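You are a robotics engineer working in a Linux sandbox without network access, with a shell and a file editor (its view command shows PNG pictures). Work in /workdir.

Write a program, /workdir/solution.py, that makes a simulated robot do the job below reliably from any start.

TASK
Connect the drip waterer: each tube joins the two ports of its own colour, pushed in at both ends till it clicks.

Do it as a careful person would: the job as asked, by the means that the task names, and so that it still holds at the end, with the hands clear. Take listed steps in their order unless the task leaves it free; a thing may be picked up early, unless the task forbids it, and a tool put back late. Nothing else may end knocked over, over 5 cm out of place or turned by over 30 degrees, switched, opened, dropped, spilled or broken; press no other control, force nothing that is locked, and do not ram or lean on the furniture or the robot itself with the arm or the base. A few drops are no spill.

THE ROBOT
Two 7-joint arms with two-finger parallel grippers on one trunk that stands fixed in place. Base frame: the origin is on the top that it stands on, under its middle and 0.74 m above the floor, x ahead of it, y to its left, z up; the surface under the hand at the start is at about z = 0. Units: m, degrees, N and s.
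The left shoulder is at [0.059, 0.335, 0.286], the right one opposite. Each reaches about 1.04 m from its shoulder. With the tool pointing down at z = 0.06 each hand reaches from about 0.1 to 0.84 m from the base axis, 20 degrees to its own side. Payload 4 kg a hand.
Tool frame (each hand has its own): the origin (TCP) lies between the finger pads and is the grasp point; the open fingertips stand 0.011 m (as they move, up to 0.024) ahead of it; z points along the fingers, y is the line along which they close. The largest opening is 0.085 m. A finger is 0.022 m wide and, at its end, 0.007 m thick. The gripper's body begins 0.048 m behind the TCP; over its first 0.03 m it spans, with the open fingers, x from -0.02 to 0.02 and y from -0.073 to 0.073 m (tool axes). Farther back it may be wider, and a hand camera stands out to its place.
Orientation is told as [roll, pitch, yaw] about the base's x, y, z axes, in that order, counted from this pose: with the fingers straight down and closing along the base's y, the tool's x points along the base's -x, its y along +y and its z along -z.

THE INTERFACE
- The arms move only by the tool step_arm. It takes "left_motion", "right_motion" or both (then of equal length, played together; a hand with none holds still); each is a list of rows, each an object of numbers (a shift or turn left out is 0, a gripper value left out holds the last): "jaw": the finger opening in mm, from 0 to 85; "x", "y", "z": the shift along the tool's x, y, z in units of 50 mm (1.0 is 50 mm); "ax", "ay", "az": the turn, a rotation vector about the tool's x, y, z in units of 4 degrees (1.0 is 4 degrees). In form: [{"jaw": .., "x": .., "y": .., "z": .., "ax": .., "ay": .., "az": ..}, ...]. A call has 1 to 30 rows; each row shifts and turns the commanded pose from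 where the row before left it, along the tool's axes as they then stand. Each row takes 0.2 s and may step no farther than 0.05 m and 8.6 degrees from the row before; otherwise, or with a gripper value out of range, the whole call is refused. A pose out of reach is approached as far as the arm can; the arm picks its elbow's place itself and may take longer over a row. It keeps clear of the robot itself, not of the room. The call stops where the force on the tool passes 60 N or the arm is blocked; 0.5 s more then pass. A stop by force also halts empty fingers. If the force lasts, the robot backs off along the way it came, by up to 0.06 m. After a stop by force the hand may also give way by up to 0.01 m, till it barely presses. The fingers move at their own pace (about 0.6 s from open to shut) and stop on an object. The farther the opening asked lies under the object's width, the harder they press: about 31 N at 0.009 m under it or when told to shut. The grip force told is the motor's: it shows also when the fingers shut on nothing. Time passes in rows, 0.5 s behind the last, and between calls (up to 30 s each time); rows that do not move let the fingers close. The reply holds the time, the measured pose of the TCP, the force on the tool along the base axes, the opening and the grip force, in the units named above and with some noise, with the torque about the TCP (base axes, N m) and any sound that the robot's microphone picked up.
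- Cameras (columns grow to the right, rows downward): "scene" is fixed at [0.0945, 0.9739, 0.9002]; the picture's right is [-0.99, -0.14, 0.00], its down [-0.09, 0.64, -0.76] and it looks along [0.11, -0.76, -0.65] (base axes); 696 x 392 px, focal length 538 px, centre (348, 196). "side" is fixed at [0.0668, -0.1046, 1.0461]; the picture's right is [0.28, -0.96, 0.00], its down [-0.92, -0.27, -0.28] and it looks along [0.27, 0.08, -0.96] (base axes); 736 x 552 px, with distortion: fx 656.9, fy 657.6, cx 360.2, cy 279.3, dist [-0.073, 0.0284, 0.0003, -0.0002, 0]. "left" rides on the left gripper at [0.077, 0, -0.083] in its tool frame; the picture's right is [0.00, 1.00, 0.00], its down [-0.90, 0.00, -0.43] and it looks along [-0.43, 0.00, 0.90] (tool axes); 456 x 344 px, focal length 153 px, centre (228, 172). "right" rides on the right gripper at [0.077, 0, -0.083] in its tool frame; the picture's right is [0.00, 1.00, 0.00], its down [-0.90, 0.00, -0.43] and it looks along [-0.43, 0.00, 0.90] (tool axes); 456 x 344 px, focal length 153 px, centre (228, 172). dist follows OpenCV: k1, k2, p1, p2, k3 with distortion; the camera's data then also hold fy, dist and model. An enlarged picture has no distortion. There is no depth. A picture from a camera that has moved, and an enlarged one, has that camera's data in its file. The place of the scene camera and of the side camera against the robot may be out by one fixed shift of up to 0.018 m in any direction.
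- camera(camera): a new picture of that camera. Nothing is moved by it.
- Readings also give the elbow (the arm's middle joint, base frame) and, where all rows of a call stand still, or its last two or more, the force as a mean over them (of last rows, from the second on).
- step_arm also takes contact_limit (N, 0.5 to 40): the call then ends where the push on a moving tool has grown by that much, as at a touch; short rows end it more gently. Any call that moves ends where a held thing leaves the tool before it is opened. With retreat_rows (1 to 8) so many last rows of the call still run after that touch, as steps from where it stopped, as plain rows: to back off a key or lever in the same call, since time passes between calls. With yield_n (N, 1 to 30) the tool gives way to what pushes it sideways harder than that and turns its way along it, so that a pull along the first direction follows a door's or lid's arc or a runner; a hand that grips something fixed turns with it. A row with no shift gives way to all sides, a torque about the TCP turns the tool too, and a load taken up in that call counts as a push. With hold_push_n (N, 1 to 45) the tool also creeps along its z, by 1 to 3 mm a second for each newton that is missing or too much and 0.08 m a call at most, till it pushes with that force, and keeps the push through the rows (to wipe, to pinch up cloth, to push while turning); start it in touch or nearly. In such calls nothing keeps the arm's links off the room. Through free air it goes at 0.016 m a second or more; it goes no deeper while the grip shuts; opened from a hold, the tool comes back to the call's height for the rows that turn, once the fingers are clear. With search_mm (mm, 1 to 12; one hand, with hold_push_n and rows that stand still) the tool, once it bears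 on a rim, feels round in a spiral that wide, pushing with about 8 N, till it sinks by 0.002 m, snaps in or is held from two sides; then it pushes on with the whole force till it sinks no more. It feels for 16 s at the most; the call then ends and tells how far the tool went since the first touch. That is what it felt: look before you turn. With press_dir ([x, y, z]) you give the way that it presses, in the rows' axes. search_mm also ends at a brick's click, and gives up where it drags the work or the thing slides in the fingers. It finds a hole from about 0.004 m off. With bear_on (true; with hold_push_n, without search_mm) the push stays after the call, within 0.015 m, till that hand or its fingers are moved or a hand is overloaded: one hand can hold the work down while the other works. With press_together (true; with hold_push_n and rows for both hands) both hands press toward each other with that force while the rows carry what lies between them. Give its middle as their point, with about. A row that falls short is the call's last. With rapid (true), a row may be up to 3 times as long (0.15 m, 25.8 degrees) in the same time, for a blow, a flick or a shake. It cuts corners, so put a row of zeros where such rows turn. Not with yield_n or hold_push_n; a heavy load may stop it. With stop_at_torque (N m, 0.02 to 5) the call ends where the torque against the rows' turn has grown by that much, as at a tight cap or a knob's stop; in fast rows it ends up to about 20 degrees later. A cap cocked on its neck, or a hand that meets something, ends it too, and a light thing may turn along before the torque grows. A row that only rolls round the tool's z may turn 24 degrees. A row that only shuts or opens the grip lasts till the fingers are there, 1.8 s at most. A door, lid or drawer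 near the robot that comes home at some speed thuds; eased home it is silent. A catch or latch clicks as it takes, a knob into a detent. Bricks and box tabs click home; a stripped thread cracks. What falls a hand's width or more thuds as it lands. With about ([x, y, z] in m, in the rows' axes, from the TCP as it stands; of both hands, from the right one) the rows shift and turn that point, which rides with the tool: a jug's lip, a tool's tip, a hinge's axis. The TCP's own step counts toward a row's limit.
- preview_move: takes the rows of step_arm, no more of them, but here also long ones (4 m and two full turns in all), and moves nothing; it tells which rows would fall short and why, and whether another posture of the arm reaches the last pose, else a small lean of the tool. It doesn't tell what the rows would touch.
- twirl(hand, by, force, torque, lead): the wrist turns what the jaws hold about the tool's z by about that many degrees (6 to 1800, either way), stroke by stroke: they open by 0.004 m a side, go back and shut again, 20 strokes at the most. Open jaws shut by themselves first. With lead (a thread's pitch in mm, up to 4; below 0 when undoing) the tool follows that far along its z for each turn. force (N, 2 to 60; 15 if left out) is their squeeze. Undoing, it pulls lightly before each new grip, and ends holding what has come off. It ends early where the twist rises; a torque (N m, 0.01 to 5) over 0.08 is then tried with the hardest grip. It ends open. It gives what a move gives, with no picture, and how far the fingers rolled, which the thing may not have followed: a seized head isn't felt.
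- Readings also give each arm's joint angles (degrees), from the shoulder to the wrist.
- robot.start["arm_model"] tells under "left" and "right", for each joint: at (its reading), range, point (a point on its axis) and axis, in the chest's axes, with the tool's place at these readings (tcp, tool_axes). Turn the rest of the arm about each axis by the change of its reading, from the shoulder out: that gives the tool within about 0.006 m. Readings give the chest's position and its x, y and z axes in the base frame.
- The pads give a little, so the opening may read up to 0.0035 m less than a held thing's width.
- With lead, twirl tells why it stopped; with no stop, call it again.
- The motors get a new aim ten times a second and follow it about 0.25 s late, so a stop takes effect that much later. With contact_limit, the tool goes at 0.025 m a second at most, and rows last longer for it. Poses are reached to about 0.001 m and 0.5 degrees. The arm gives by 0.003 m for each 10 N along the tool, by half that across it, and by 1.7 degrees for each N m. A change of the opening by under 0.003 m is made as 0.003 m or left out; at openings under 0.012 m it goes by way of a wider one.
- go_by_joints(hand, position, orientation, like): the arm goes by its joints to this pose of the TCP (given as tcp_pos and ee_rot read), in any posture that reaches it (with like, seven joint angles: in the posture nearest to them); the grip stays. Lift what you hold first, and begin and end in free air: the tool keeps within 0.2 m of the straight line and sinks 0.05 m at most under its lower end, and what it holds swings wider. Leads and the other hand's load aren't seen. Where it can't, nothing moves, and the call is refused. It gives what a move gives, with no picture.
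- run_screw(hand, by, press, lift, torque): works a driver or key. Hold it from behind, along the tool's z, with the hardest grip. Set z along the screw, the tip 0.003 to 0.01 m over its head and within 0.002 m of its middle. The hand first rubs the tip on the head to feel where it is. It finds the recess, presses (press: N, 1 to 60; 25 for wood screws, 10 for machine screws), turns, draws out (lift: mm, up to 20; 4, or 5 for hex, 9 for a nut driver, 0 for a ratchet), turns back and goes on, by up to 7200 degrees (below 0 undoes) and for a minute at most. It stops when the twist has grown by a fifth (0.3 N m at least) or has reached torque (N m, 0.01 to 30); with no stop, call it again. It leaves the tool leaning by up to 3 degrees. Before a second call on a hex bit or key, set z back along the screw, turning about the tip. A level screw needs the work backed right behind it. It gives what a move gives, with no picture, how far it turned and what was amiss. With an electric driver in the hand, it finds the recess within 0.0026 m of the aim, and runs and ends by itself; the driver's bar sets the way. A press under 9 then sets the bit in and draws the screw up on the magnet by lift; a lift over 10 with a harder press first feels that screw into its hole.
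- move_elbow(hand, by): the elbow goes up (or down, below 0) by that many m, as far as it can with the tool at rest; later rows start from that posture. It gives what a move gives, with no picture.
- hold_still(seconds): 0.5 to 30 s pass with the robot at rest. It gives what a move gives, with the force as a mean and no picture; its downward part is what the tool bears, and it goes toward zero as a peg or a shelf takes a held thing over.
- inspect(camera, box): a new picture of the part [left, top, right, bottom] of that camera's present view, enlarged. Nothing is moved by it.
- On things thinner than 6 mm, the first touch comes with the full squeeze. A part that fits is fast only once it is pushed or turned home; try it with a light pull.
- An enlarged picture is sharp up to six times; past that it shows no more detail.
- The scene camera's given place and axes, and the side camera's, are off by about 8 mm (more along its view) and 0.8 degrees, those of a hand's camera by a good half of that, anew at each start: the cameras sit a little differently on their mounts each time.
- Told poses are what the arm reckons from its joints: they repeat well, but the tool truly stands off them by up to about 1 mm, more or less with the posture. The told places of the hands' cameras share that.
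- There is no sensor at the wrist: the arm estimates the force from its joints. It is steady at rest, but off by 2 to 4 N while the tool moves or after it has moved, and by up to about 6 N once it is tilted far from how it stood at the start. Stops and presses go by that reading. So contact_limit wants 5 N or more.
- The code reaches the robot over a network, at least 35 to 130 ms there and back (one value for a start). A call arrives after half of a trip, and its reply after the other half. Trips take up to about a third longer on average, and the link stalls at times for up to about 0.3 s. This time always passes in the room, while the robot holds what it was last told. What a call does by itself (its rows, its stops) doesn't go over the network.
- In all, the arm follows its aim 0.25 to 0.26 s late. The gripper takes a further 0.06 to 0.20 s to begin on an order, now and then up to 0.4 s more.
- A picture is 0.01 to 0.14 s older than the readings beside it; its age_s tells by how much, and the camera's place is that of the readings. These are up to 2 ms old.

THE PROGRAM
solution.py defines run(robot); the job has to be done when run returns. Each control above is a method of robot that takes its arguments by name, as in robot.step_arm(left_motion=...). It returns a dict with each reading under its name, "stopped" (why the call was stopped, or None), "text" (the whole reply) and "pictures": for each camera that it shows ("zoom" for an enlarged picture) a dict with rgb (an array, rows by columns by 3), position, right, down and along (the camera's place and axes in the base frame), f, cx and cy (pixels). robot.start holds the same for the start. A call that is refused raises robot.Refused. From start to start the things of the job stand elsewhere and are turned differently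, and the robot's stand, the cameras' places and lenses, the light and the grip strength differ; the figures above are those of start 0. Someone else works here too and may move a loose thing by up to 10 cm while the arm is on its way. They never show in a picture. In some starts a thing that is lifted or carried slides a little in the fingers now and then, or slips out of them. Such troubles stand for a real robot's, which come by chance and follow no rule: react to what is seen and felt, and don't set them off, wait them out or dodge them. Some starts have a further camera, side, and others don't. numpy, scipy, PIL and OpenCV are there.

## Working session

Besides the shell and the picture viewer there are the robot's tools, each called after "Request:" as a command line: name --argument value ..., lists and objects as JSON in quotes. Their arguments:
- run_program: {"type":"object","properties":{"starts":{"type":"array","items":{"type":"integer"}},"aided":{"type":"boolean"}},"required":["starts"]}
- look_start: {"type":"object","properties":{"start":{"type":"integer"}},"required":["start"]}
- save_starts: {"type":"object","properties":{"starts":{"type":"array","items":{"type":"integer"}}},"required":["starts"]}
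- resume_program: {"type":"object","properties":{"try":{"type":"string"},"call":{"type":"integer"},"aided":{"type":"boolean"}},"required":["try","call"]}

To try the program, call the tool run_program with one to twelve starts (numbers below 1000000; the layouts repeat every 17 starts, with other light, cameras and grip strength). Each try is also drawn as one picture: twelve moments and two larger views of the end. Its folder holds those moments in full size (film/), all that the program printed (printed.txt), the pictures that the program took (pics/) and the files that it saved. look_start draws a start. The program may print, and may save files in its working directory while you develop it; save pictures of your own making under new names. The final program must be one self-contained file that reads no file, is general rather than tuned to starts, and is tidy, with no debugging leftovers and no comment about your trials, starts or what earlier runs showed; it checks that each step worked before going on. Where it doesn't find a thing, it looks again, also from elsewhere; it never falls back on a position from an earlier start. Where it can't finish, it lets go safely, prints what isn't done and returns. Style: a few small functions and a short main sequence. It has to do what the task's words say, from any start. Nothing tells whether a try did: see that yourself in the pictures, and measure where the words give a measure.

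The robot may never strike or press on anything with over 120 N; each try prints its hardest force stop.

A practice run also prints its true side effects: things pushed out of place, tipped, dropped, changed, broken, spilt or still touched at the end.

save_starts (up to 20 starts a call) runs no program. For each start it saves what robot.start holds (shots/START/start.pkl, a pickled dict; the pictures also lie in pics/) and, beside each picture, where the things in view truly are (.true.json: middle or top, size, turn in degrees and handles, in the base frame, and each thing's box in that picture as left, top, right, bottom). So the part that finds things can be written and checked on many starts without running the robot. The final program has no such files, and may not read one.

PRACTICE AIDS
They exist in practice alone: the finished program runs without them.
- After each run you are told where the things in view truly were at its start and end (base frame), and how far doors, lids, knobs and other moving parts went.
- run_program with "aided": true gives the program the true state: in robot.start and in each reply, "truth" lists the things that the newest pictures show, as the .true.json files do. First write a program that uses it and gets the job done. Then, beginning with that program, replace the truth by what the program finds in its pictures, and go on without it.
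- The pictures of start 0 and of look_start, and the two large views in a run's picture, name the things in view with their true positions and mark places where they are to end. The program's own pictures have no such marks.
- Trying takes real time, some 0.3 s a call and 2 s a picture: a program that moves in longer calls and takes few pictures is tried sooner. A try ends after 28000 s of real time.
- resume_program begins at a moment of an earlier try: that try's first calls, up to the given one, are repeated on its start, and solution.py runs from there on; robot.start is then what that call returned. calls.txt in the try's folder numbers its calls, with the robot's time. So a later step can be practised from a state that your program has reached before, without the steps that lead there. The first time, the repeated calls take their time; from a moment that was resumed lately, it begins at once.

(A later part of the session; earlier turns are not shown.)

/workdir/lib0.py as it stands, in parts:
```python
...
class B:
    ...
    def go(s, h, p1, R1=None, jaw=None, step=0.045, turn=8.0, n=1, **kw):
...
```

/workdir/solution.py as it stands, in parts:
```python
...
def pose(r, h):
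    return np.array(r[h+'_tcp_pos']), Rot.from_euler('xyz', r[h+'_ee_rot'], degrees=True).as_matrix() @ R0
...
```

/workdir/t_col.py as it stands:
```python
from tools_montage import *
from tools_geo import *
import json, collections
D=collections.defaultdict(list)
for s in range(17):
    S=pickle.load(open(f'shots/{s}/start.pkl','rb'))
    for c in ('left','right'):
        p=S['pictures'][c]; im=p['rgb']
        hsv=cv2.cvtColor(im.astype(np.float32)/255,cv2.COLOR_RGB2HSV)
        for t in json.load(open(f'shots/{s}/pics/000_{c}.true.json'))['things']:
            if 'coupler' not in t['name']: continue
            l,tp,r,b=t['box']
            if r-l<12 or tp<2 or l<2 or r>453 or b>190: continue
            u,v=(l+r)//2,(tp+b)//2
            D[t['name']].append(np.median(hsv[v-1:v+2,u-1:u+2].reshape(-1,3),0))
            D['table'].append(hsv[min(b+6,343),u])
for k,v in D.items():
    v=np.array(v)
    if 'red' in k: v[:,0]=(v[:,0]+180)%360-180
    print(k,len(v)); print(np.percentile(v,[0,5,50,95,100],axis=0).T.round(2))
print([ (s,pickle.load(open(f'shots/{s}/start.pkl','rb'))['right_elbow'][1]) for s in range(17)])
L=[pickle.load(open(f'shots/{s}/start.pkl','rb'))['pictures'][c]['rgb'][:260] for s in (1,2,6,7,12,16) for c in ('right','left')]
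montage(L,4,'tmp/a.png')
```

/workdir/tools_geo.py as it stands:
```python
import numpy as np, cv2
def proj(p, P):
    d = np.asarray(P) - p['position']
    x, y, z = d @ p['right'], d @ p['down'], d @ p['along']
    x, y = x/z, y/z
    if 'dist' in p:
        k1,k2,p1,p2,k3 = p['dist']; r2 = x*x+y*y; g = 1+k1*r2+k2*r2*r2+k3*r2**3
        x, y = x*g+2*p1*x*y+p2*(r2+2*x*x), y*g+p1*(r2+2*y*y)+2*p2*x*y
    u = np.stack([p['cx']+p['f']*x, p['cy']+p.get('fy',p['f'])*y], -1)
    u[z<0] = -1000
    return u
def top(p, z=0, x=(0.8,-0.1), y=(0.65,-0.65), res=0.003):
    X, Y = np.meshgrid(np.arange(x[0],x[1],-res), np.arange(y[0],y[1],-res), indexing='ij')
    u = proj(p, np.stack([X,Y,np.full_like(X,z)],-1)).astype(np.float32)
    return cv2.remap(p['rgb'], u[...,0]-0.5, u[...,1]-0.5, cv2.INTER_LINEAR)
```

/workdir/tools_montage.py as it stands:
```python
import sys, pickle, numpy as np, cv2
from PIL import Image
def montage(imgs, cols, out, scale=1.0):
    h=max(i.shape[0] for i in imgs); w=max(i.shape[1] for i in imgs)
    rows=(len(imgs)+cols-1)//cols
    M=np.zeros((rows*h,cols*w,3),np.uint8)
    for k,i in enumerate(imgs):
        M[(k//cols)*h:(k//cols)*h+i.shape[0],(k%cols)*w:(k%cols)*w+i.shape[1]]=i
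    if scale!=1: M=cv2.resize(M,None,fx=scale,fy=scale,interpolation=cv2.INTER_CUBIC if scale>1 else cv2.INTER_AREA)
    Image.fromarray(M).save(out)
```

View /workdir/tmp/a.png

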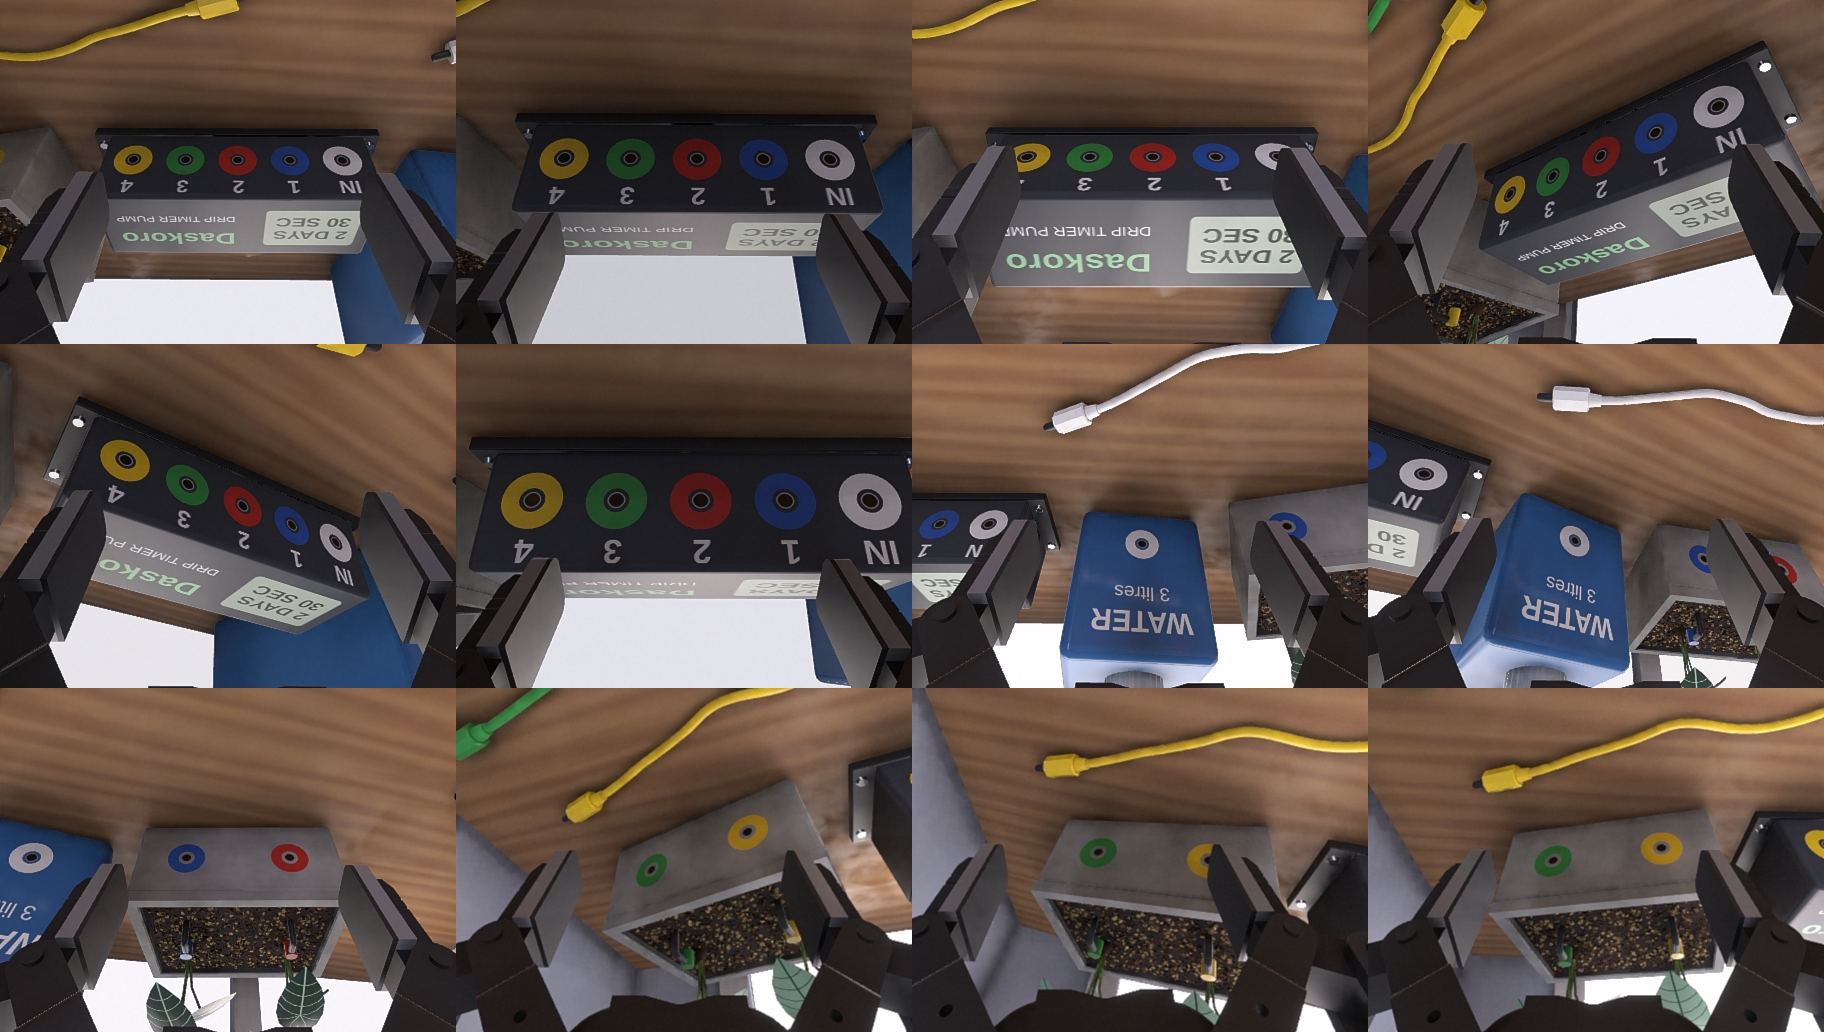

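```bash
cd /workdir; sed -i "s/if 'coupler' not in t\['name'\]: continue/if 'coupler' not in t['name'] or 'box' not in t: continue/" t_col.py; sed -i "s/montage(L,4,'tmp\/a.png')/montage(L[:6],3,'tmp\/a.png')/" t_col.py; python3 t_col.py
```

```text
red coupler 37
[[-4.29 -3.38  0.5   2.15  2.9 ]
 [ 0.54  0.55  0.71  0.75  0.76]
 [ 0.52  0.53  0.67  0.81  0.96]]
table 268
[[5.8100e+00 2.2240e+01 2.6040e+01 3.2250e+01 3.3857e+02]
 [5.0000e-02 3.3000e-01 4.3000e-01 5.1000e-01 6.6000e-01]
 [1.0000e-01 2.2000e-01 3.9000e-01 5.6000e-01 6.9000e-01]]
blue coupler 55
[[221.19 221.38 222.48 223.86 224.84]
 [  0.6    0.61   0.7    0.74   0.75]
 [  0.35   0.42   0.62   0.81   0.93]]
green coupler 59
[[119.02 123.22 131.83 136.19 137.21]
 [  0.49   0.51   0.57   0.61   0.63]
 [  0.28   0.33   0.47   0.66   0.79]]
yellow coupler 61
[[42.58 45.07 48.36 51.5  55.24]
 [ 0.55  0.66  0.75  0.81  0.81]
 [ 0.38  0.49  0.68  0.91  1.  ]]
white coupler 56
[[0.0000e+00 2.0580e+01 2.1957e+02 2.9250e+02 3.4000e+02]
 [0.0000e+00 2.0000e-02 6.0000e-02 1.2000e-01 1.3000e-01]
 [5.7000e-01 6.6000e-01 8.3000e-01 9.8000e-01 1.0000e+00]]
[(0, -0.3579), (1, -0.3612), (2, -0.372), (3, -0.408), (4, -0.3701), (5, -0.4189), (6, -0.417), (7, -0.358), (8, -0.3511), (9, -0.3509), (10, -0.4129), (11, -0.365), (12, -0.3619), (13, -0.3719), (14, -0.407), (15, -0.3989), (16, -0.417)]
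```

```bash
cd /workdir; cat > core.py <<'E'
import cv2
import numpy as np
from scipy import ndimage
from scipy.optimize import least_squares
from scipy.spatial.transform import Rotation

UP = np.array([0.0, 0.0, 1.0])
FINGERS_DOWN = np.diag([-1.0, 1.0, -1.0])
HUES = {"red": (0, 12), "yellow": (48, 11), "green": (131, 25), "blue": (223, 16), "white": None}
RING_OUTER, RING_INNER, PORT_HEIGHT = 0.0147, 0.0059, 0.036


class Setback(Exception):
    """A step did not work; it may be tried again."""


def heading(yaw):
    return np.array([np.cos(np.radians(yaw)), np.sin(np.radians(yaw)), 0.0])


def attitude(yaw, tilt, roll=0.0):
    """Tool axes for a hand that faces along yaw, leans back by tilt and rolls about that heading."""
    return Rotation.from_euler("yxz", [-tilt, roll, yaw], degrees=True).as_matrix() @ FINGERS_DOWN


class View:
    """A hand camera's picture, with its pose corrected for how the camera sits on its mount."""

    def __init__(self, picture, mount):
        self.picture = picture
        self.rgb = picture["rgb"]
        told = np.column_stack([picture["right"], picture["down"], picture["along"]])
        self.origin = picture["position"] + told @ mount[:3]
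        self.axes = (Rotation.from_matrix(told) * Rotation.from_rotvec(mount[3:])).as_matrix()
        self.f, self.centre = picture["f"], np.array([picture["cx"], picture["cy"]])

    def project(self, points):
        local = (points - self.origin) @ self.axes
        return self.centre + self.f * local[..., :2] / np.maximum(local[..., 2:], 1e-3)

    def rays(self, pixels):
        flat = (pixels - self.centre) / self.f
        return np.concatenate([flat, np.ones_like(flat[..., :1])], -1) @ self.axes.T

    def onto(self, pixels, point, normal):
        rays = self.rays(pixels)
        return self.origin + rays * ((point - self.origin) @ normal / (rays @ normal))[..., None]

    def sample(self, image, points):
        """Values of an image of this view at points in the room; zero outside the picture."""
        pixels = (self.project(points) - 0.5).astype(np.float32)
        flat = pixels.reshape(len(pixels), -1, 2)
        values = cv2.remap(image.astype(np.float32), flat, None, cv2.INTER_LINEAR)
        return values.reshape(pixels.shape[:-1] + image.shape[2:])

    def tint(self, colour):
        """How much each pixel looks like this colour, from 0 to 1."""
        smooth = cv2.GaussianBlur(self.rgb.astype(np.float32) / 255, (0, 0), 0.7)
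        hue, saturation, value = cv2.split(cv2.cvtColor(smooth, cv2.COLOR_RGB2HSV))
        if HUES[colour] is None:
            return ramp(saturation, 0.30, 0.18) * ramp(value, 0.25, 0.40)
        middle, width = HUES[colour]
        off = np.abs((hue - middle + 180) % 360 - 180)
        return ramp(off, width + 3, width - 3) * ramp(saturation, 0.25, 0.42) * ramp(value, 0.06, 0.12)


def ramp(x, zero, one):
    return np.clip((x - zero) / (one - zero), 0, 1)


def ring(centre, yaw, radii, count=48):
    """Points on circles about a port: count by radii by 3."""
    angles = np.linspace(0, 2 * np.pi, count, endpoint=False)[:, None]
    spokes = np.cos(angles) * heading(yaw + 90) + np.sin(angles) * UP
    return centre + spokes[:, None] * np.asarray(radii)[:, None]


def spot_ring(view, colour, near, reach, yaws=(-25, 0, 25)):
    """The likeliest place (score, centre, yaw) of a ring of this colour within reach of a point."""
    tint = view.tint(colour)
    grey = view.rgb.max(2).astype(np.float32)
    steps = np.arange(-reach, reach + 1e-6, 0.002)
    grid = np.stack(np.meshgrid(near[0] + steps, near[1] + steps, [PORT_HEIGHT]), -1).reshape(-1, 3)
    grid = grid[view.sample(cv2.dilate(tint, np.ones((41, 41))), grid[:, None])[:, 0] > 0.5]
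    best = (0.0, None, None)
    for yaw in yaws if len(grid) else ():
        points = grid[:, None, None] + ring(np.zeros(3), yaw, [0.002, 0.0085, 0.012, 0.0175], 12)
        t, g = view.sample(tint, points), view.sample(grey, points)
        band = t[..., 1:3].mean((1, 2))
        if colour == "white":
            level = np.median(g[..., 1:3], (1, 2))[:, None, None] + 1
            t = t * ramp(g / level, 0.7, 0.9)
        score = band * (1 - t[..., 0].mean(1)) * (1 - t[..., 3].mean(1))
        k = score.argmax()
        if score[k] > best[0]:
            best = (score[k], grid[k], yaw)
    return best


def ring_edges(view, centre, yaw):
    """Pixels on the outer and inner rim of a port's ring, and the radius that each should have."""
    paint = np.median(view.sample(view.rgb, ring(centre, yaw, [0.009, 0.011])), (0, 1))
    pixels, radii = [], []
    for radius, span in ((RING_OUTER, 0.0035), (RING_INNER, -0.002)):
        points = ring(centre, yaw, radius + np.linspace(-span, span, 41))
        change = np.linalg.norm(view.sample(view.rgb, points) - paint, axis=-1)
        slope = ndimage.gaussian_filter1d(change, 2.5, axis=1, order=1)
        k = slope.argmax(1)
        sound = (k > 2) & (k < 38) & (change[:, 0] < 0.3 * np.linalg.norm(paint)) & (slope.max(1) > 0.8)
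        pixels.append(view.project(points[np.arange(len(k)), k])[sound])
        radii.append(np.full(sound.sum(), radius))
    return np.concatenate(pixels), np.concatenate(radii)


def ring_misfit(view, edges, centre, yaw):
    pixels, radii = edges
    return (np.linalg.norm(view.onto(pixels, centre, heading(yaw)) - centre, axis=1) - radii) * 1000


def fit_ring(view, centre, yaw, free_z=False):
    for _ in range(3):
        edges = ring_edges(view, centre, yaw)
        if len(edges[1]) < 20:
            return None
        z0 = centre[2]
        fit = least_squares(lambda x: np.r_[ring_misfit(view, edges, x[:3], x[3]), (x[2] - z0) * (0 if free_z else 1e5)],
                            [*centre, yaw], loss="soft_l1", f_scale=0.2, x_scale=[0.001] * 3 + [3])
        centre, yaw = fit.x[:3], fit.x[3]
    return centre, yaw, (np.abs(fit.fun) < 0.4).sum() / 96


def fit_mount(pictures, mount=np.zeros(6)):
    """How a camera sits on its mount, from pictures of the pump's rings taken from several sides."""
    seen, centres = [], {}
    for picture in pictures:
        view = View(picture, mount)
        middle = view.onto(np.array(view.rgb.shape[1::-1]) / 2, PORT_HEIGHT * UP, UP)
        for colour in HUES:
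            score, centre, _ = spot_ring(view, colour, middle, 0.12, yaws=(0,))
            found = fit_ring(view, centre, 0.0, True) if score > 0.5 else None
            if found and found[2] > 0.6:
                seen.append((picture, colour, ring_edges(view, *found[:2])))
                centres.setdefault(colour, found[0])
    names = list(centres)

    def misfit(x):
        views = {id(p): View(p, x[:6]) for p in pictures}
        rings = dict(zip(names, x[7:].reshape(-1, 3)))
        return np.concatenate([ring_misfit(views[id(p)], e, rings[c], x[6]) for p, c, e in seen] + [x[:3] * 100, x[3:6] * 50])

    start = np.r_[mount, 0.0, np.ravel([centres[c] for c in names])]
    fit = least_squares(misfit, start, loss="soft_l1", f_scale=0.3, x_scale=np.r_[[0.001] * 3, [0.005] * 3, 1, [0.001] * 3 * len(names)])
    return fit.x[:6], dict(zip(names, fit.x[7:].reshape(-1, 3))), fit.x[6], len(seen), np.median(np.abs(fit.fun))


class Arm:
    """One arm with its hand and camera."""

    def __init__(self, robot, name):
        self.robot, self.name, self.side = robot, name, 1 if name == "left" else -1
        self.model = {key: np.array(value) for key, value in robot.start["arm_model"][name].items()}
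        self.chest = np.array(robot.start["chest position"])
        self.mount = np.zeros(6)
        self.read(robot.start)
        self.lean = np.array([robot.start[name + "_ee_rot"][2], 0.0, 0.0])

    def read(self, reply):
        self.reply = reply
        self.place = np.array(reply[self.name + "_tcp_pos"])
        self.axes = Rotation.from_euler("xyz", reply[self.name + "_ee_rot"], degrees=True).as_matrix() @ FINGERS_DOWN
        self.joints = np.array(reply[self.name + "_joint angles"])
        self.force = np.array(reply[self.name + "_force"])
        self.opening = reply[self.name + "_opening"]
        return reply

    def forward(self, joints):
        """The tool's place and axes and the elbow's place at these joint angles."""
        model, turn, shift = self.model, np.eye(3), self.chest
        turns = Rotation.from_rotvec(model["axis"] * (joints - model["at"])[:, None], degrees=True).as_matrix()
        for k, (point, own) in enumerate(zip(model["point"], turns)):
            if k == 3:
                elbow = turn @ point + shift
            shift, turn = shift + turn @ (point - own @ point), turn @ own
        return turn @ model["tcp"] + shift, turn @ model["tool_axes"].T, elbow

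    def posture(self, place, lean, seed):
        """Joint angles for a pose, with the elbow in and the wrist well bent and off its stop."""
        axes = attitude(*lean)

        def cost(q):
            p, a, elbow = self.forward(q)
            return np.r_[(p - place) * 1000, (a - axes).ravel() * 200, self.strain(q, elbow) * 0.5, (q[2] + 15) * 0.005]

        fit = least_squares(cost, seed, x_scale=10.0, xtol=1e-4, ftol=1e-4, max_nfev=60)
        return fit.x, np.abs(fit.fun[:12]).max() + self.strain(fit.x, self.forward(fit.x)[2]).max()

    def strain(self, q, elbow):
        """How near a posture is to each of its bounds: 0 is at ease, 1 is as far as it should go."""
        outward = (elbow[1] * self.side - (0.40 if self.side > 0 else 0.355)) / 0.035
        return np.maximum(0, [(45 - q[5]) / 22, (q[5] - 95) / 15, (abs(q[6]) - 135) / 23, (q[3] - 130) / 11, outward])

    def fly(self, place, lean):
        """Go through free air along a straight line, in postures of this program's choosing."""
        here, start, joints = self.place, self.lean, self.joints
        place, lean = np.array(place, float), np.array(lean, float)
        count = int(max(np.linalg.norm(place - here) / 0.13, np.abs(lean - start).max() / 50)) + 1
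        for share in np.arange(1, count + 1) / count:
            aim, self.lean = here + (place - here) * share, start + (lean - start) * share
            joints, strain = self.posture(aim, self.lean, joints)
            angles = Rotation.from_matrix(attitude(*self.lean) @ FINGERS_DOWN).as_euler("xyz", degrees=True)
            self.read(self.robot.go_by_joints(hand=self.name, position=aim.tolist(), orientation=angles.tolist(), like=joints.tolist()))
            if strain > 1 or self.reply["stopped"]: print('   fly', self.name, aim.round(3), self.lean, 'strain %.2f' % strain, joints.round(), self.joints, self.reply["stopped"])

    def glide(self, shift, axes=None, pace=0.02, jaw=None, **options):
        """Shift the tool in a straight line, by at most pace a row, and turn it to the given axes."""
        turn = np.zeros(3) if axes is None else Rotation.from_matrix(self.axes.T @ axes).as_rotvec()
        count = min(30, int(max(np.linalg.norm(shift) / pace, np.degrees(np.linalg.norm(turn)) / 6)) + 1)
        rows = []
        for k in range(count):
            now = self.axes @ Rotation.from_rotvec(turn * k / count).as_matrix()
            values = np.r_[now.T @ shift / 0.05, np.degrees(turn) / 4] / count
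            rows.append(dict(zip(("x", "y", "z", "ax", "ay", "az"), values.tolist())))
        if jaw is not None:
            rows[0]["jaw"] = jaw
        return self.rows(rows, **options)

    def rows(self, rows, **options):
        return self.read(self.robot.step_arm(**{self.name + "_motion": rows}, **options))

    def grip(self, jaw):
        return self.rows([{"jaw": jaw}, {}])

    def rest(self, seconds=0.6):
        return self.read(self.robot.hold_still(seconds=seconds))

    def look(self, point, zoom):
        """An enlarged picture about a point in the room."""
        local = self.axes.T @ (point - self.place) - [0.077, 0, -0.083]
        depth = max(local @ [-0.43, 0, 0.903], 0.01)
        half = np.array([228, 172]) / zoom
        middle = np.clip([228, 172] + 153 * np.array([local[1], local @ [-0.903, 0, -0.43]]) / depth, half, [456, 344] - half)
        box = [int(round(v)) for v in (*(middle - half), *(middle + half))]
        return View(self.robot.inspect(camera=self.name, box=box)["pictures"]["zoom"], self.mount)
E
cat > t_cal.py <<'E'
from core import *
import pickle, time
np.set_printoptions(precision=4, suppress=True, linewidth=150)
V=pickle.load(open('runs/003_start0/views.pkl','rb'))
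M={}
for hand in ('left','right'):
    t=time.time()
    W=[v[2] for v in V if v[0]==hand and v[1]=='pump']
    m,c,yaw,n,res=fit_mount(W); print(hand,m[:3],np.degrees(m[3:]),yaw,n,res,time.time()-t)
    m,c,yaw,n,res=fit_mount(W,m); print(hand,m[:3],np.degrees(m[3:]),yaw,n,res,time.time()-t); print(c)
    M[hand]=m
    for sub in ([0,2,3,4],[1,2,3,4],[0,3,4],[2,3,4,5]):
        m2=fit_mount([W[i] for i in sub],m)[0]; print(sub,m2[:3],np.degrees(m2[3:]))
pickle.dump(M,open('tmp/mount0.pkl','wb'))
for h,n,p in V:
    v=View(p,M[h])
    near=dict(pump=[0.48,-0.05],can=[0.47,0.18],lp=[0.47,0.3],rp=[0.49,-0.3])[n]
    for col in dict(pump=['red','white'],can=['white'],lp=['red','blue'],rp=['green','yellow'])[n]:
        s,c,y=spot_ring(v,col,near,0.1)
        if s>0.3: print(h,n,col,round(s,2),c,y,fit_ring(v,c,y),fit_ring(v,c,y,True))
E
python3 t_cal.py | sed 's/np.float64//g; s/array//g' | cut -c1-220
```

```text
left [-0.0021  0.0004 -0.0032] [-0.4303 -0.1574 -0.3054] -0.0682926117643177 29 0.12547857572585072 1.1106302738189697
left [-0.0021  0.0004 -0.0032] [-0.4326 -0.15   -0.3061] -0.05639667256849258 29 0.12035521118794294 2.08903431892395
{'red': ([ 0.4792, -0.0553,  0.0361]), 'yellow': ([ 0.4792, -0.1352,  0.0362]), 'green': ([ 0.4792, -0.0953,  0.0361]), 'blue': ([ 0.4792, -0.0154,  0.0361]), 'white': ([0.4793, 0.0245, 0.0361])}
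[0, 2, 3, 4] [-0.0026  0.0003 -0.0035] [-0.5113 -0.0737 -0.4654]
[1, 2, 3, 4] [-0.0026  0.001  -0.0035] [-0.3418 -0.0402 -0.3233]
[0, 3, 4] [-0.0017 -0.0009 -0.0019] [-0.5049 -0.2339 -0.2064]
[2, 3, 4, 5] [-0.0022  0.001  -0.0033] [-0.3139 -0.1085 -0.2268]
right [ 0.0026  0.     -0.0096] [-0.3382  0.0916  0.1798] -0.3275393065637181 29 0.09785572169813397 1.3232812881469727
right [ 0.0026 -0.     -0.0096] [-0.3393  0.0921  0.1823] -0.3125969416512301 29 0.09732729904163426 2.682969093322754
{'red': ([ 0.4797, -0.0535,  0.0375]), 'yellow': ([ 0.4794, -0.1334,  0.0372]), 'green': ([ 0.4796, -0.0935,  0.0374]), 'blue': ([ 0.48  , -0.0137,  0.0376]), 'white': ([0.4801, 0.0262, 0.0378])}
[0, 2, 3, 4] [ 0.0016  0.0003 -0.008 ] [-0.2646  0.1725 -0.3884]
[1, 2, 3, 4] [ 0.0018  0.0007 -0.0098] [-0.188   0.2633  0.2216]
[0, 3, 4] [ 0.0027  0.0027 -0.0106] [-0.2589  0.0041 -0.0002]
[2, 3, 4, 5] [ 0.0022  0.0006 -0.0098] [-0.2149  0.1949  0.2422]
left pump red 0.99 [ 0.478 -0.056  0.036] 0 (([ 0.4792, -0.0554,  0.036 ]), (-0.09108718079281654), (0.9895833333333334)) (([ 0.4791, -0.0554,  0.0361]), (-0.16336121491232544), (0.9895833333333334))
left pump white 1.0 [0.478 0.024 0.036] 0 (([0.4792, 0.0245, 0.036 ]), (-0.08074345486819831), (1.0)) (([0.4796, 0.0247, 0.0357]), (0.040380412011715536), (1.0))
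left pump red 1.0 [ 0.478 -0.054  0.036] 0 (([ 0.4795, -0.0553,  0.036 ]), (-0.2714385183374808), (0.96875)) (([ 0.4801, -0.0553,  0.0356]), (-0.3264093805084954), (0.9791666666666666))
left pump white 1.0 [0.478 0.024 0.036] 0 (([0.4796, 0.0247, 0.036 ]), (0.04973451205324347), (1.0104166666666667)) (([0.4795, 0.0247, 0.036 ]), (0.08853609885661709), (1.0104166666666667))
left pump red 0.96 [ 0.478 -0.056  0.036] 0 (([ 0.4793, -0.0552,  0.036 ]), (0.036804100257800176), (0.9583333333333334)) (([ 0.4793, -0.0552,  0.0359]), (-0.03267821998756569), (0.9583333333333334))
left pump white 0.67 [0.478 0.024 0.036] 0 (([0.4792, 0.0246, 0.036 ]), (0.408935339939744), (0.5208333333333334)) (([0.4771, 0.0235, 0.0389]), (-0.14471372386017387), (0.5))
left pump red 0.99 [ 0.478 -0.054  0.036] 0 (([ 0.4795, -0.0556,  0.036 ]), (-0.08773774439037477), (0.96875)) (([ 0.48  , -0.056 ,  0.0355]), (-0.3215072372435677), (0.96875))
left pump white 1.0 [0.478 0.024 0.036] 0 (([0.4794, 0.0244, 0.036 ]), (-0.04858996529056805), (1.0104166666666667)) (([0.4796, 0.0243, 0.0358]), (-0.21201870643437826), (1.0104166666666667))
left pump red 0.99 [ 0.48  -0.056  0.036] 0 (([ 0.4795, -0.0552,  0.036 ]), (-0.024090827298327646), (0.9895833333333334)) (([ 0.4803, -0.0547,  0.0353]), (0.32133232405620143), (0.9895833333333334))
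left pump white 1.0 [0.478 0.022 0.036] 0 (([0.4795, 0.0247, 0.036 ]), (0.29274241305088333), (1.0104166666666667)) (([0.4796, 0.0248, 0.0359]), (0.2879827748378044), (1.0104166666666667))
left pump red 1.0 [ 0.476 -0.054  0.036] 0 (([ 0.4794, -0.0554,  0.036 ]), (-0.7901424128857564), (1.0104166666666667)) (([ 0.4798, -0.0553,  0.0358]), (-0.2671691646716313), (1.0104166666666667))
left pump white 1.0 [0.476 0.022 0.036] 0 (([0.4792, 0.0245, 0.036 ]), (-0.40636731053245684), (1.0104166666666667)) (([0.4798, 0.0249, 0.0358]), (-0.0958730715996882), (1.0104166666666667))
left can white 1.0 [0.504 0.148 0.036] 0 (([0.5056, 0.1489, 0.036 ]), (-7.8839079536230745), (1.0104166666666667)) (([0.5049, 0.149 , 0.0365]), (-7.926549704299462), (1.0))
left can white 1.0 [0.504 0.148 0.036] 0 (([0.5061, 0.1493, 0.036 ]), (-7.623444547531216), (0.9791666666666666)) (([0.5063, 0.1494, 0.0359]), (-7.518221770958418), (0.9791666666666666))
left lp red 0.97 [0.464 0.344 0.036] 25 (([0.464, 0.345, 0.036]), (10.64977834269164), (0.6458333333333334)) (([0.4671, 0.3464, 0.033 ]), (12.100842069782706), (0.6770833333333334))
left lp blue 1.0 [0.482 0.266 0.036] 25 (([0.4811, 0.2668, 0.036 ]), (12.808105589203752), (0.90625)) (([0.4831, 0.2669, 0.0342]), (12.231762391378968), (0.8958333333333334))
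left lp red 0.94 [0.464 0.346 0.036] 25 (([0.464, 0.345, 0.036]), (11.403130646538546), (0.6354166666666666)) (([0.4664, 0.3477, 0.0331]), (12.46431048680805), (0.6770833333333334))
left lp blue 0.98 [0.48  0.266 0.036] 0 (([0.4811, 0.2668, 0.036 ]), (11.6093930289042), (0.8958333333333334)) (([0.4826, 0.2675, 0.0344]), (12.091079400203045), (0.8125))
right pump red 0.98 [ 0.48  -0.054  0.036] 0 (([ 0.4812, -0.0535,  0.036 ]), (0.048869865233756166), (1.0)) (([ 0.4787, -0.0535,  0.0382]), (-0.10911211136918832), (1.0104166666666667))
right pump white 1.0 [0.48  0.026 0.036] 0 (([0.4819, 0.027 , 0.036 ]), (0.7847144183892107), (1.0104166666666667)) (([0.4797, 0.0262, 0.038 ]), (0.0901016979686949), (1.0104166666666667))
right pump red 0.99 [ 0.48  -0.054  0.036] 0 (([ 0.4821, -0.0535,  0.036 ]), (-0.256700380128414), (1.0104166666666667)) (([ 0.4805, -0.0536,  0.037 ]), (-0.4840652072107756), (1.0104166666666667))
right pump white 1.0 [0.482 0.026 0.036] 0 (([0.4829, 0.0273, 0.036 ]), (0.9778649921073511), (1.0104166666666667)) (([0.4804, 0.0262, 0.0377]), (-0.3442060320178982), (1.0104166666666667))
right pump red 1.0 [ 0.48  -0.054  0.036] 0 (([ 0.4809, -0.0535,  0.036 ]), (-0.1134239572473439), (0.9270833333333334)) (([ 0.4792, -0.0535,  0.0383]), (-0.11677299327176692), (0.9583333333333334))
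right pump white 0.65 [0.48  0.028 0.036] 0 (([0.4814, 0.0275, 0.036 ]), (10.065119779173424), (0.10416666666666667)) (([ 0.4195, -0.0089,  0.116 ]), (-17.119786418481745), (0.15625))
right pump red 0.98 [ 0.48  -0.054  0.036] 0 (([ 0.4813, -0.0547,  0.036 ]), (-1.3349610003616839), (1.0104166666666667)) (([ 0.4796, -0.0535,  0.0377]), (-0.48002968818417063), (1.0104166666666667))
right pump white 1.0 [0.482 0.024 0.036] 0 (([0.4818, 0.0258, 0.036 ]), (-0.7350228308905786), (1.0104166666666667)) (([0.4805, 0.0261, 0.0372]), (-0.2763829795472987), (1.0104166666666667))
right pump red 0.99 [ 0.48  -0.054  0.036] 0 (([ 0.4813, -0.0524,  0.036 ]), (1.1984678002373963), (1.0104166666666667)) (([ 0.4796, -0.0537,  0.0377]), (0.45298621267182004), (1.0104166666666667))
right pump white 1.0 [0.48  0.026 0.036] 0 (([0.4822, 0.0287, 0.036 ]), (1.0594387902226412), (0.9791666666666666)) (([0.4794, 0.0253, 0.0386]), (0.12943809128243094), (0.9895833333333334))
right pump red 0.99 [ 0.48  -0.054  0.036] 0 (([ 0.4829, -0.0535,  0.036 ]), (-0.1404612642876369), (1.0104166666666667)) (([ 0.4804, -0.0535,  0.0372]), (-0.6049505579647062), (1.0104166666666667))
right pump white 1.0 [0.48  0.026 0.036] 0 (([0.4841, 0.0282, 0.036 ]), (2.1670117198861196), (1.0104166666666667)) (([0.4808, 0.0265, 0.0375]), (-0.026874233043886846), (1.0104166666666667))
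right rp green 0.88 [ 0.504 -0.328  0.036] 0 (([ 0.5035, -0.329 ,  0.036 ]), (12.587289621406642), (0.65625)) (([ 0.5056, -0.3301,  0.0343]), (11.698274681852768), (0.6041666666666666))
right rp yellow 1.0 [ 0.488 -0.25   0.036] 0 (([ 0.4872, -0.25  ,  0.036 ]), (11.941560920695864), (0.9791666666666666)) (([ 0.4883, -0.2501,  0.0349]), (11.48183478357726), (0.9583333333333334))
right rp green 0.97 [ 0.504 -0.328  0.036] 0 (([ 0.5034, -0.3282,  0.036 ]), (13.474475137569117), (0.625)) (([ 0.5063, -0.3289,  0.0337]), (11.794957567311997), (0.6145833333333334))
right rp yellow 0.6 [ 0.486 -0.252  0.036] 25 None None
right rp green 0.99 [ 0.504 -0.328  0.036] 0 (([ 0.5036, -0.3283,  0.036 ]), (13.0463067848025), (0.7083333333333334)) (([ 0.5063, -0.3287,  0.0339]), (11.833211420571034), (0.6979166666666666))
right rp yellow 1.0 [ 0.488 -0.25   0.036] 25 (([ 0.4874, -0.2493,  0.036 ]), (11.584541908848554), (0.9791666666666666)) (([ 0.4885, -0.249 ,  0.035 ]), (11.69960064912118), (0.9791666666666666))
```

```bash
cd /workdir; cat > tools_io.py <<'E'
import json, numpy as np
from PIL import Image
def load(path):
    p = json.load(open(path + '.json'))
    p = {k: (np.array(v) if isinstance(v, list) else v) for k, v in p.items()}
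    p['rgb'] = np.array(Image.open(path + '.png').convert('RGB'))
    return p
E
cat > t_dim.py <<'E'
from core import *
from tools_io import *
from tools_montage import *
M=pickle.load(open('tmp/mount0.pkl','rb'))
V=pickle.load(open('runs/003_start0/views.pkl','rb'))
def rect(v,o,a,b,ra,rb,res,step):
    A,B=np.meshgrid(np.arange(*ra,res),np.arange(rb[1],rb[0],-res))
    im=v.sample(v.rgb,o+A[...,None]*a+B[...,None]*b).astype(np.uint8)
    for t in np.arange(np.ceil(ra[0]/step)*step,ra[1]-res,step):
        c=int(round((t-ra[0])/res)); im[::6,c]=(255,255,0); cv2.putText(im,'%d'%round(t*1000),(c,12),0,0.4,(255,255,0))
    for t in np.arange(np.ceil(rb[0]/step)*step+step,rb[1],step):
        c=int(round((rb[1]-t)/res)); im[c,::6]=(255,255,0); cv2.putText(im,'%d'%round(t*1000),(0,c),0,0.4,(255,255,0))
    return im
L=[]
v=View(load('runs/002_start0/pics/012_zoom'),M['left'])
L.append(rect(v,np.array([0.398,0.099,0.0075]),heading(-70),heading(20),(-0.035,0.035),(-0.02,0.02),0.0001,0.005))
L.append(rect(View(V[1][2],M['left']),np.array([0.4793,-0.0553,0]),heading(-90),UP,(-0.14,0.14),(-0.02,0.14),0.0004,0.02))
L.append(rect(View(V[6][2],M['left']),np.array([0.506,0.149,0]),heading(-97.7),UP,(-0.14,0.14),(-0.0,0.16),0.0004,0.02))
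L.append(rect(View(V[8][2],M['left']),np.array([0.4725,0.306,0]),heading(-78),UP,(-0.14,0.14),(-0.0,0.16),0.0004,0.02))
L.append(rect(View(V[0][2],M['left']),np.array([0.4793,-0.0553,0.074]),heading(-90),heading(0),(-0.14,0.14),(-0.04,0.12),0.0004,0.02))
L.append(rect(View(V[0][2],M['left']),np.array([0.4793,-0.0553,0.004]),heading(-90),heading(0),(-0.14,0.14),(-0.04,0.12),0.0004,0.02))
montage(L,2,'tmp/a.png')
E
python3 t_dim.py
```

```text
(no output)
```

View /workdir/tmp/a.png

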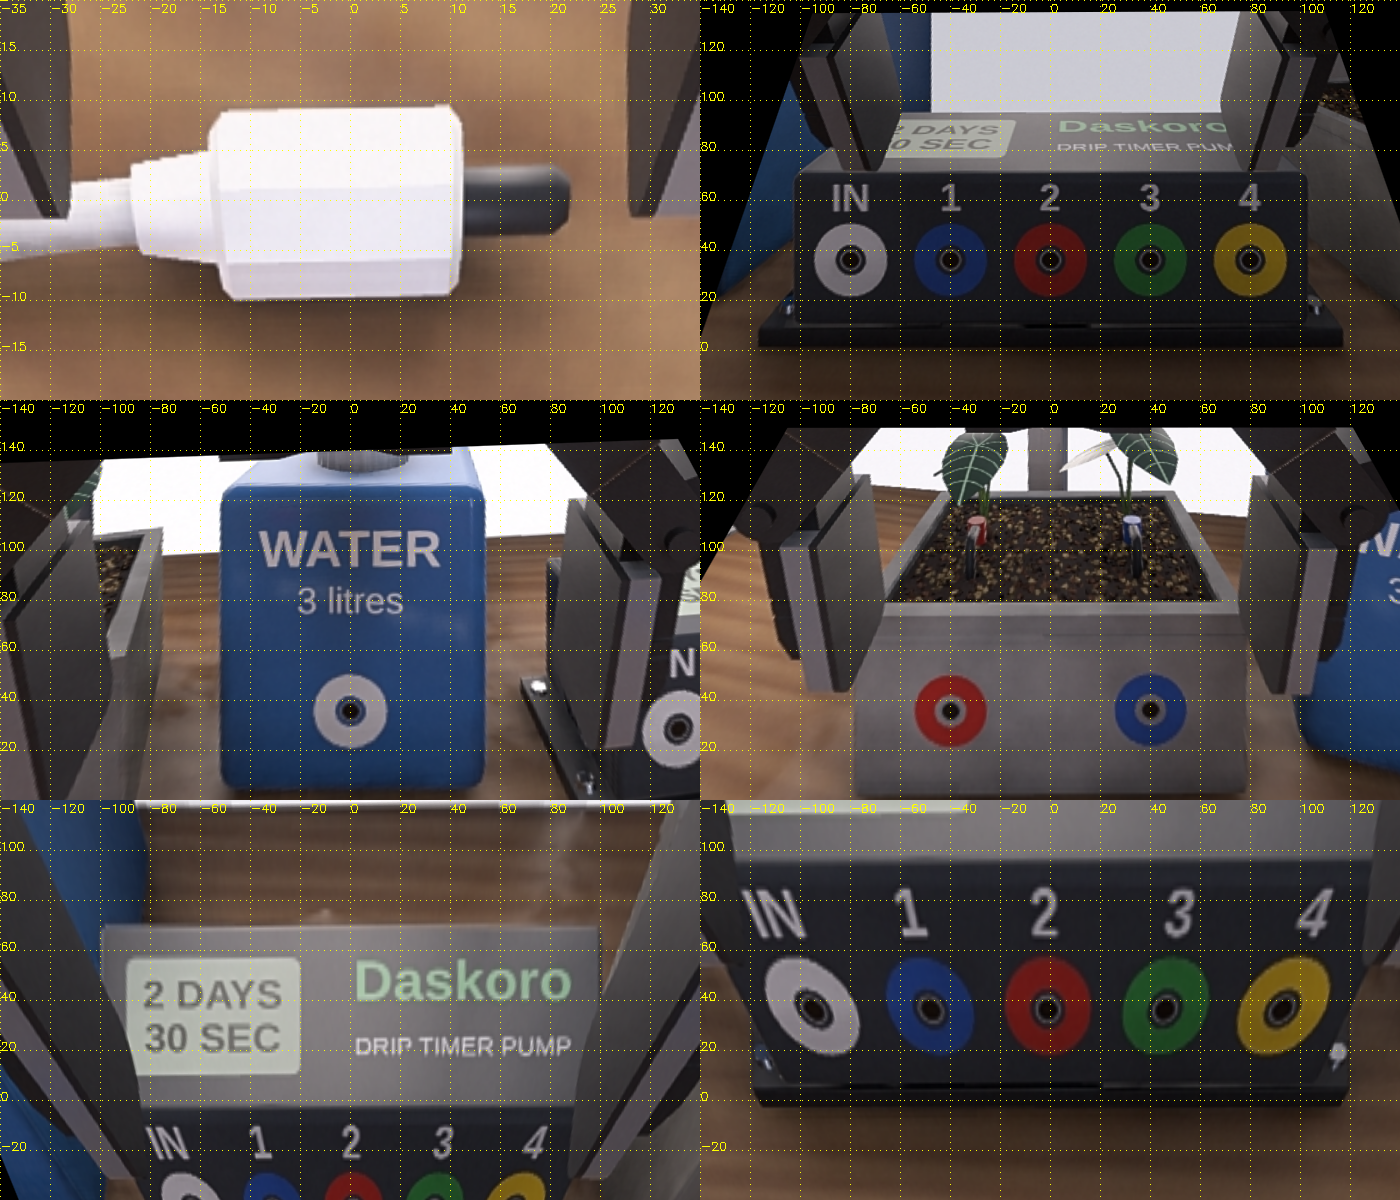

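```bash
cd /workdir; cat > core2.py <<'E'


def barrel(*sections):
    """Corners of an eight-sided body along x, from (x, half width) sections."""
    angles = np.radians(np.arange(22.5, 360, 45))
    return np.array([[x, r * 1.082 * np.cos(a), r * 1.082 * np.sin(a)] for x, r in sections for a in angles])


BODY = barrel((-0.012, 0.0065), (-0.011, 0.0075), (0.011, 0.0075), (0.012, 0.0065))
BOOT = barrel((-0.020, 0.0037), (-0.012, 0.0046))
STEM = barrel((0.012, 0.0028), (0.022, 0.0028), (0.023, 0.002))
TAIL = barrel((-0.040, 0.008), (-0.020, 0.0037))
LYING = 0.0075


def coupler_axes(yaw, pitch=0.0):
    return Rotation.from_euler("yz", [-pitch, yaw], degrees=True).as_matrix()


def coupler_match(view, tint, centre, axes):
    """How well a coupler at this pose explains the picture: (outline, stem), each from 0 to 1."""
    shapes = [view.project(centre + part @ axes.T) - 0.5 for part in (BODY, BOOT, STEM, TAIL)]
    halo = int(0.003 * view.f / max((centre - view.origin) @ view.axes[:, 2], 0.05)) + 1
    low = np.floor(np.vstack(shapes[:3]).min(0)).astype(int) - halo - 1
    high = np.ceil(np.vstack(shapes[:3]).max(0)).astype(int) + halo + 2
    if low.min() < 0 or high[0] > tint.shape[1] or high[1] > tint.shape[0]:
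        return 0.0, 0.0
    window = np.s_[low[1]:high[1], low[0]:high[0]]
    patch, grey = tint[window], view.rgb[window].max(2)
    scale = max(1, 160 // max(patch.shape))
    masks = []
    for shape in shapes:
        mask = np.zeros((patch.shape[0] * scale, patch.shape[1] * scale), np.uint8)
        corners = np.round((((shape - low) + 0.5) * scale - 0.5) * 16).astype(np.int32)
        cv2.fillConvexPoly(mask, cv2.convexHull(corners), 255, cv2.LINE_AA, 4)
        masks.append(cv2.resize(mask, patch.shape[::-1], interpolation=cv2.INTER_AREA) / np.float32(255))
    solid = np.maximum(masks[0], masks[1])
    around = np.clip(cv2.dilate(solid, np.ones((2 * halo + 1,) * 2)) - np.maximum(solid, masks[3]), 0, 1)
    outline = (patch * solid).sum() / (solid.sum() + (patch * around).sum())
    stem = np.clip(masks[2] - solid, 0, 1)
    level = (grey * solid).sum() / solid.sum()
    dark = (1 - patch) * ramp(grey / (level + 1), 0.75, 0.45)
    return outline, (dark * stem).sum() / (stem.sum() + 1)


def fit_coupler(view, tint, pose, start, steps):
    """The parameters near start whose pose(parameters) matches best, and that match."""
    def loss(x):
        outline, stem = coupler_match(view, tint, *pose(x))
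        return -outline - 0.1 * stem
    start = np.array(start, float)
    simplex = np.vstack([start, start + np.diag(steps)])
    best = minimize(loss, start, method="Nelder-Mead", options={"initial_simplex": simplex, "fatol": 2e-4, "xatol": 9, "maxfev": 300}).x
    return best, coupler_match(view, tint, *pose(best))


def lying(x):
    return np.array([x[0], x[1], LYING]), coupler_axes(x[2])


def spot_couplers(view, colour, low=(0.06, -0.5), high=(0.62, 0.5)):
    """The couplers of this colour that lie on the table in a picture: (score, centre, yaw) each."""
    tint = view.tint(colour)
    grid = np.stack(np.meshgrid(np.arange(low[0], high[0], 0.001), np.arange(low[1], high[1], 0.001), [LYING]), -1)[:, :, 0]
    plan = view.sample(tint, grid)
    depth = ndimage.distance_transform_edt(ndimage.binary_closing(plan > 0.5, iterations=1))
    labels, count = ndimage.label(depth > 5)
    found = []
    for k, box in enumerate(ndimage.find_objects(labels), 1):
        core = labels[box] == k
        if depth[box][core].max() > 17 or max(core.shape) > 60:
            continue
        middle = np.average(grid[box][core], 0, (depth[box][core] - 5) ** 2)
        tries = [(sum(coupler_match(view, tint, middle, coupler_axes(yaw))), yaw) for yaw in range(0, 360, 15)]
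        x, (outline, stem) = fit_coupler(view, tint, lying, [*middle[:2], max(tries)[1]], [0.002, 0.002, 8])
        found.append((outline, stem, lying(x)[0], (x[2] + 180) % 360 - 180))
    return found
E
sed -i 's/from scipy.optimize import least_squares/from scipy.optimize import least_squares, minimize/' core.py
cat > main_t.py <<'E'


def run(robot):
    import pickle
    np.set_printoptions(precision=4, suppress=True, linewidth=200)
    L, R = Arm(robot, "left"), Arm(robot, "right")
    def home(a):
        a.fly([0.30, 0.22 * a.side, 0.28], [20 * a.side, 10, 0])
    home(L); home(R)
    ports = {}
    for a in (L, R):
        C = np.array([0.48, -0.055, 0.036]); pics = []
        for yaw, tilt, back, up in [(0,15,0.12,0.12),(-35,15,0.10,0.08),(0,0,0.07,0.11),(35,15,0.10,0.08),(0,35,0.07,0.06)]:
            a.fly(C - back*heading(yaw) + up*UP, [yaw, tilt, 0]); a.rest(1.0)
            pics.append(a.look(C, 2.4).picture)
        a.mount, ports[a.name], yaw, n, res = fit_mount(pics)
        print(a.name, a.mount, ports[a.name], yaw, n, res)
        a.fly([0.36, -0.05, 0.2], [0, 10, 0]); home(a)

    def find(a, colour, pick):
        a.rest(0.5)
        out = []
        for box in ([0,0,228,172],[228,0,456,172],[114,0,342,172],[0,100,228,272],[228,100,456,272],[114,100,342,272]):
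            v = View(robot.inspect(camera=a.name, box=box)["pictures"]["zoom"], a.mount)
            out += [c for c in spot_couplers(v, colour) if c[0] > 0.6]
        print(colour, out)
        return max([c for c in out if c[1] > 0.4], key=lambda c: pick(c))

    def do(a, colour, port, pyaw, tilt, roll, err=(0, 0)):
        _, _, c, yaw = find(a, colour, lambda c: c[2][1] * a.side)
        if yaw * a.side < -60: yaw += 360 * a.side
        ct, st = np.cos(np.radians(tilt)), np.sin(np.radians(tilt))
        a.fly(c + 0.13 * UP, [yaw, tilt, 0]); a.grip(35)
        a.fly(c + 0.07 * UP - 0.01 * heading(yaw), [yaw, tilt, 0]); a.rest(0.6)
        v = a.look(c, 5)
        x, m = fit_coupler(v, v.tint(colour), lying, [c[0], c[1], yaw], [0.003, 0.003, 5])
        print('close', x, m)
        c, yaw = lying(x)[0], x[2]
        z = 0.024 * ct + 0.011 * st + 0.0015
        A = attitude(yaw, tilt)
        tcp = c - 0.002 * heading(yaw) - A[:, 2] * (z - LYING) / ct
        a.glide(tcp + 0.02 * UP - a.place, A); a.rest(0.5)
        a.glide(tcp - a.place, A, pace=0.005, contact_limit=8); print('down', a.place - tcp, a.force, a.reply['stopped'])
        a.grip(0); print('grip', a.opening, a.reply[a.name + '_grasp_force'], a.force)
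        a.lean = np.array([yaw, tilt, 0])
        hold = a.axes.T @ (c - a.place)
        a.look(c, 5)
        a.glide(0.06 * UP); a.rest(0.5)
        a.look(a.place + a.axes @ hold, 5)
        B = attitude(pyaw, tilt, roll)
        seat = port - 0.012 * heading(pyaw) - B @ hold + err[0] * heading(pyaw + 90) + err[1] * UP
        a.fly(seat - 0.05 * heading(pyaw) + 0.03 * UP, [pyaw, tilt, roll]); a.rest(0.5)
        a.look(a.place + a.axes @ hold + 0.02 * heading(pyaw), 4)
        a.fly(seat - 0.02 * heading(pyaw), [pyaw, tilt, roll]); a.rest(0.8)
        a.glide(seat - 0.016 * heading(pyaw) - a.place, B); a.rest(0.8)
        print('before', a.place - seat, a.force, a.joints)
        a.look(port, 5)
        for k in range(10):
            r = a.glide(0.002 * heading(pyaw), contact_limit=25)
            print('  push', a.place - seat, a.force, r['stopped'], {k: v for k, v in r.items() if 'sound' in k or 'hear' in k})
            if r['stopped'] or 'click' in r['text']: print([l for l in r['text'].split('\n') if not l.startswith(('left', 'right', 'chest'))]); break
        a.look(port, 5)
        a.grip(26)
        a.glide(0.05 * UP - 0.03 * heading(pyaw)); a.rest(0.5)
        a.look(port, 4)
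        home(a)
        robot.camera(camera='side')
    do(L, 'white', np.array([0.506, 0.149, 0.036]), -7.7, 28, 0)
    do(R, 'white', ports['right']['white'], 0, 15, 0)
    do(R, 'blue', ports['right']['blue'], 0, 15, 0)
    do(L, 'blue', np.array([0.4811, 0.2668, 0.036]), 12, 15, 15)
E
cat core.py core2.py main_t.py > solution.py
```

```text
(no output)
```

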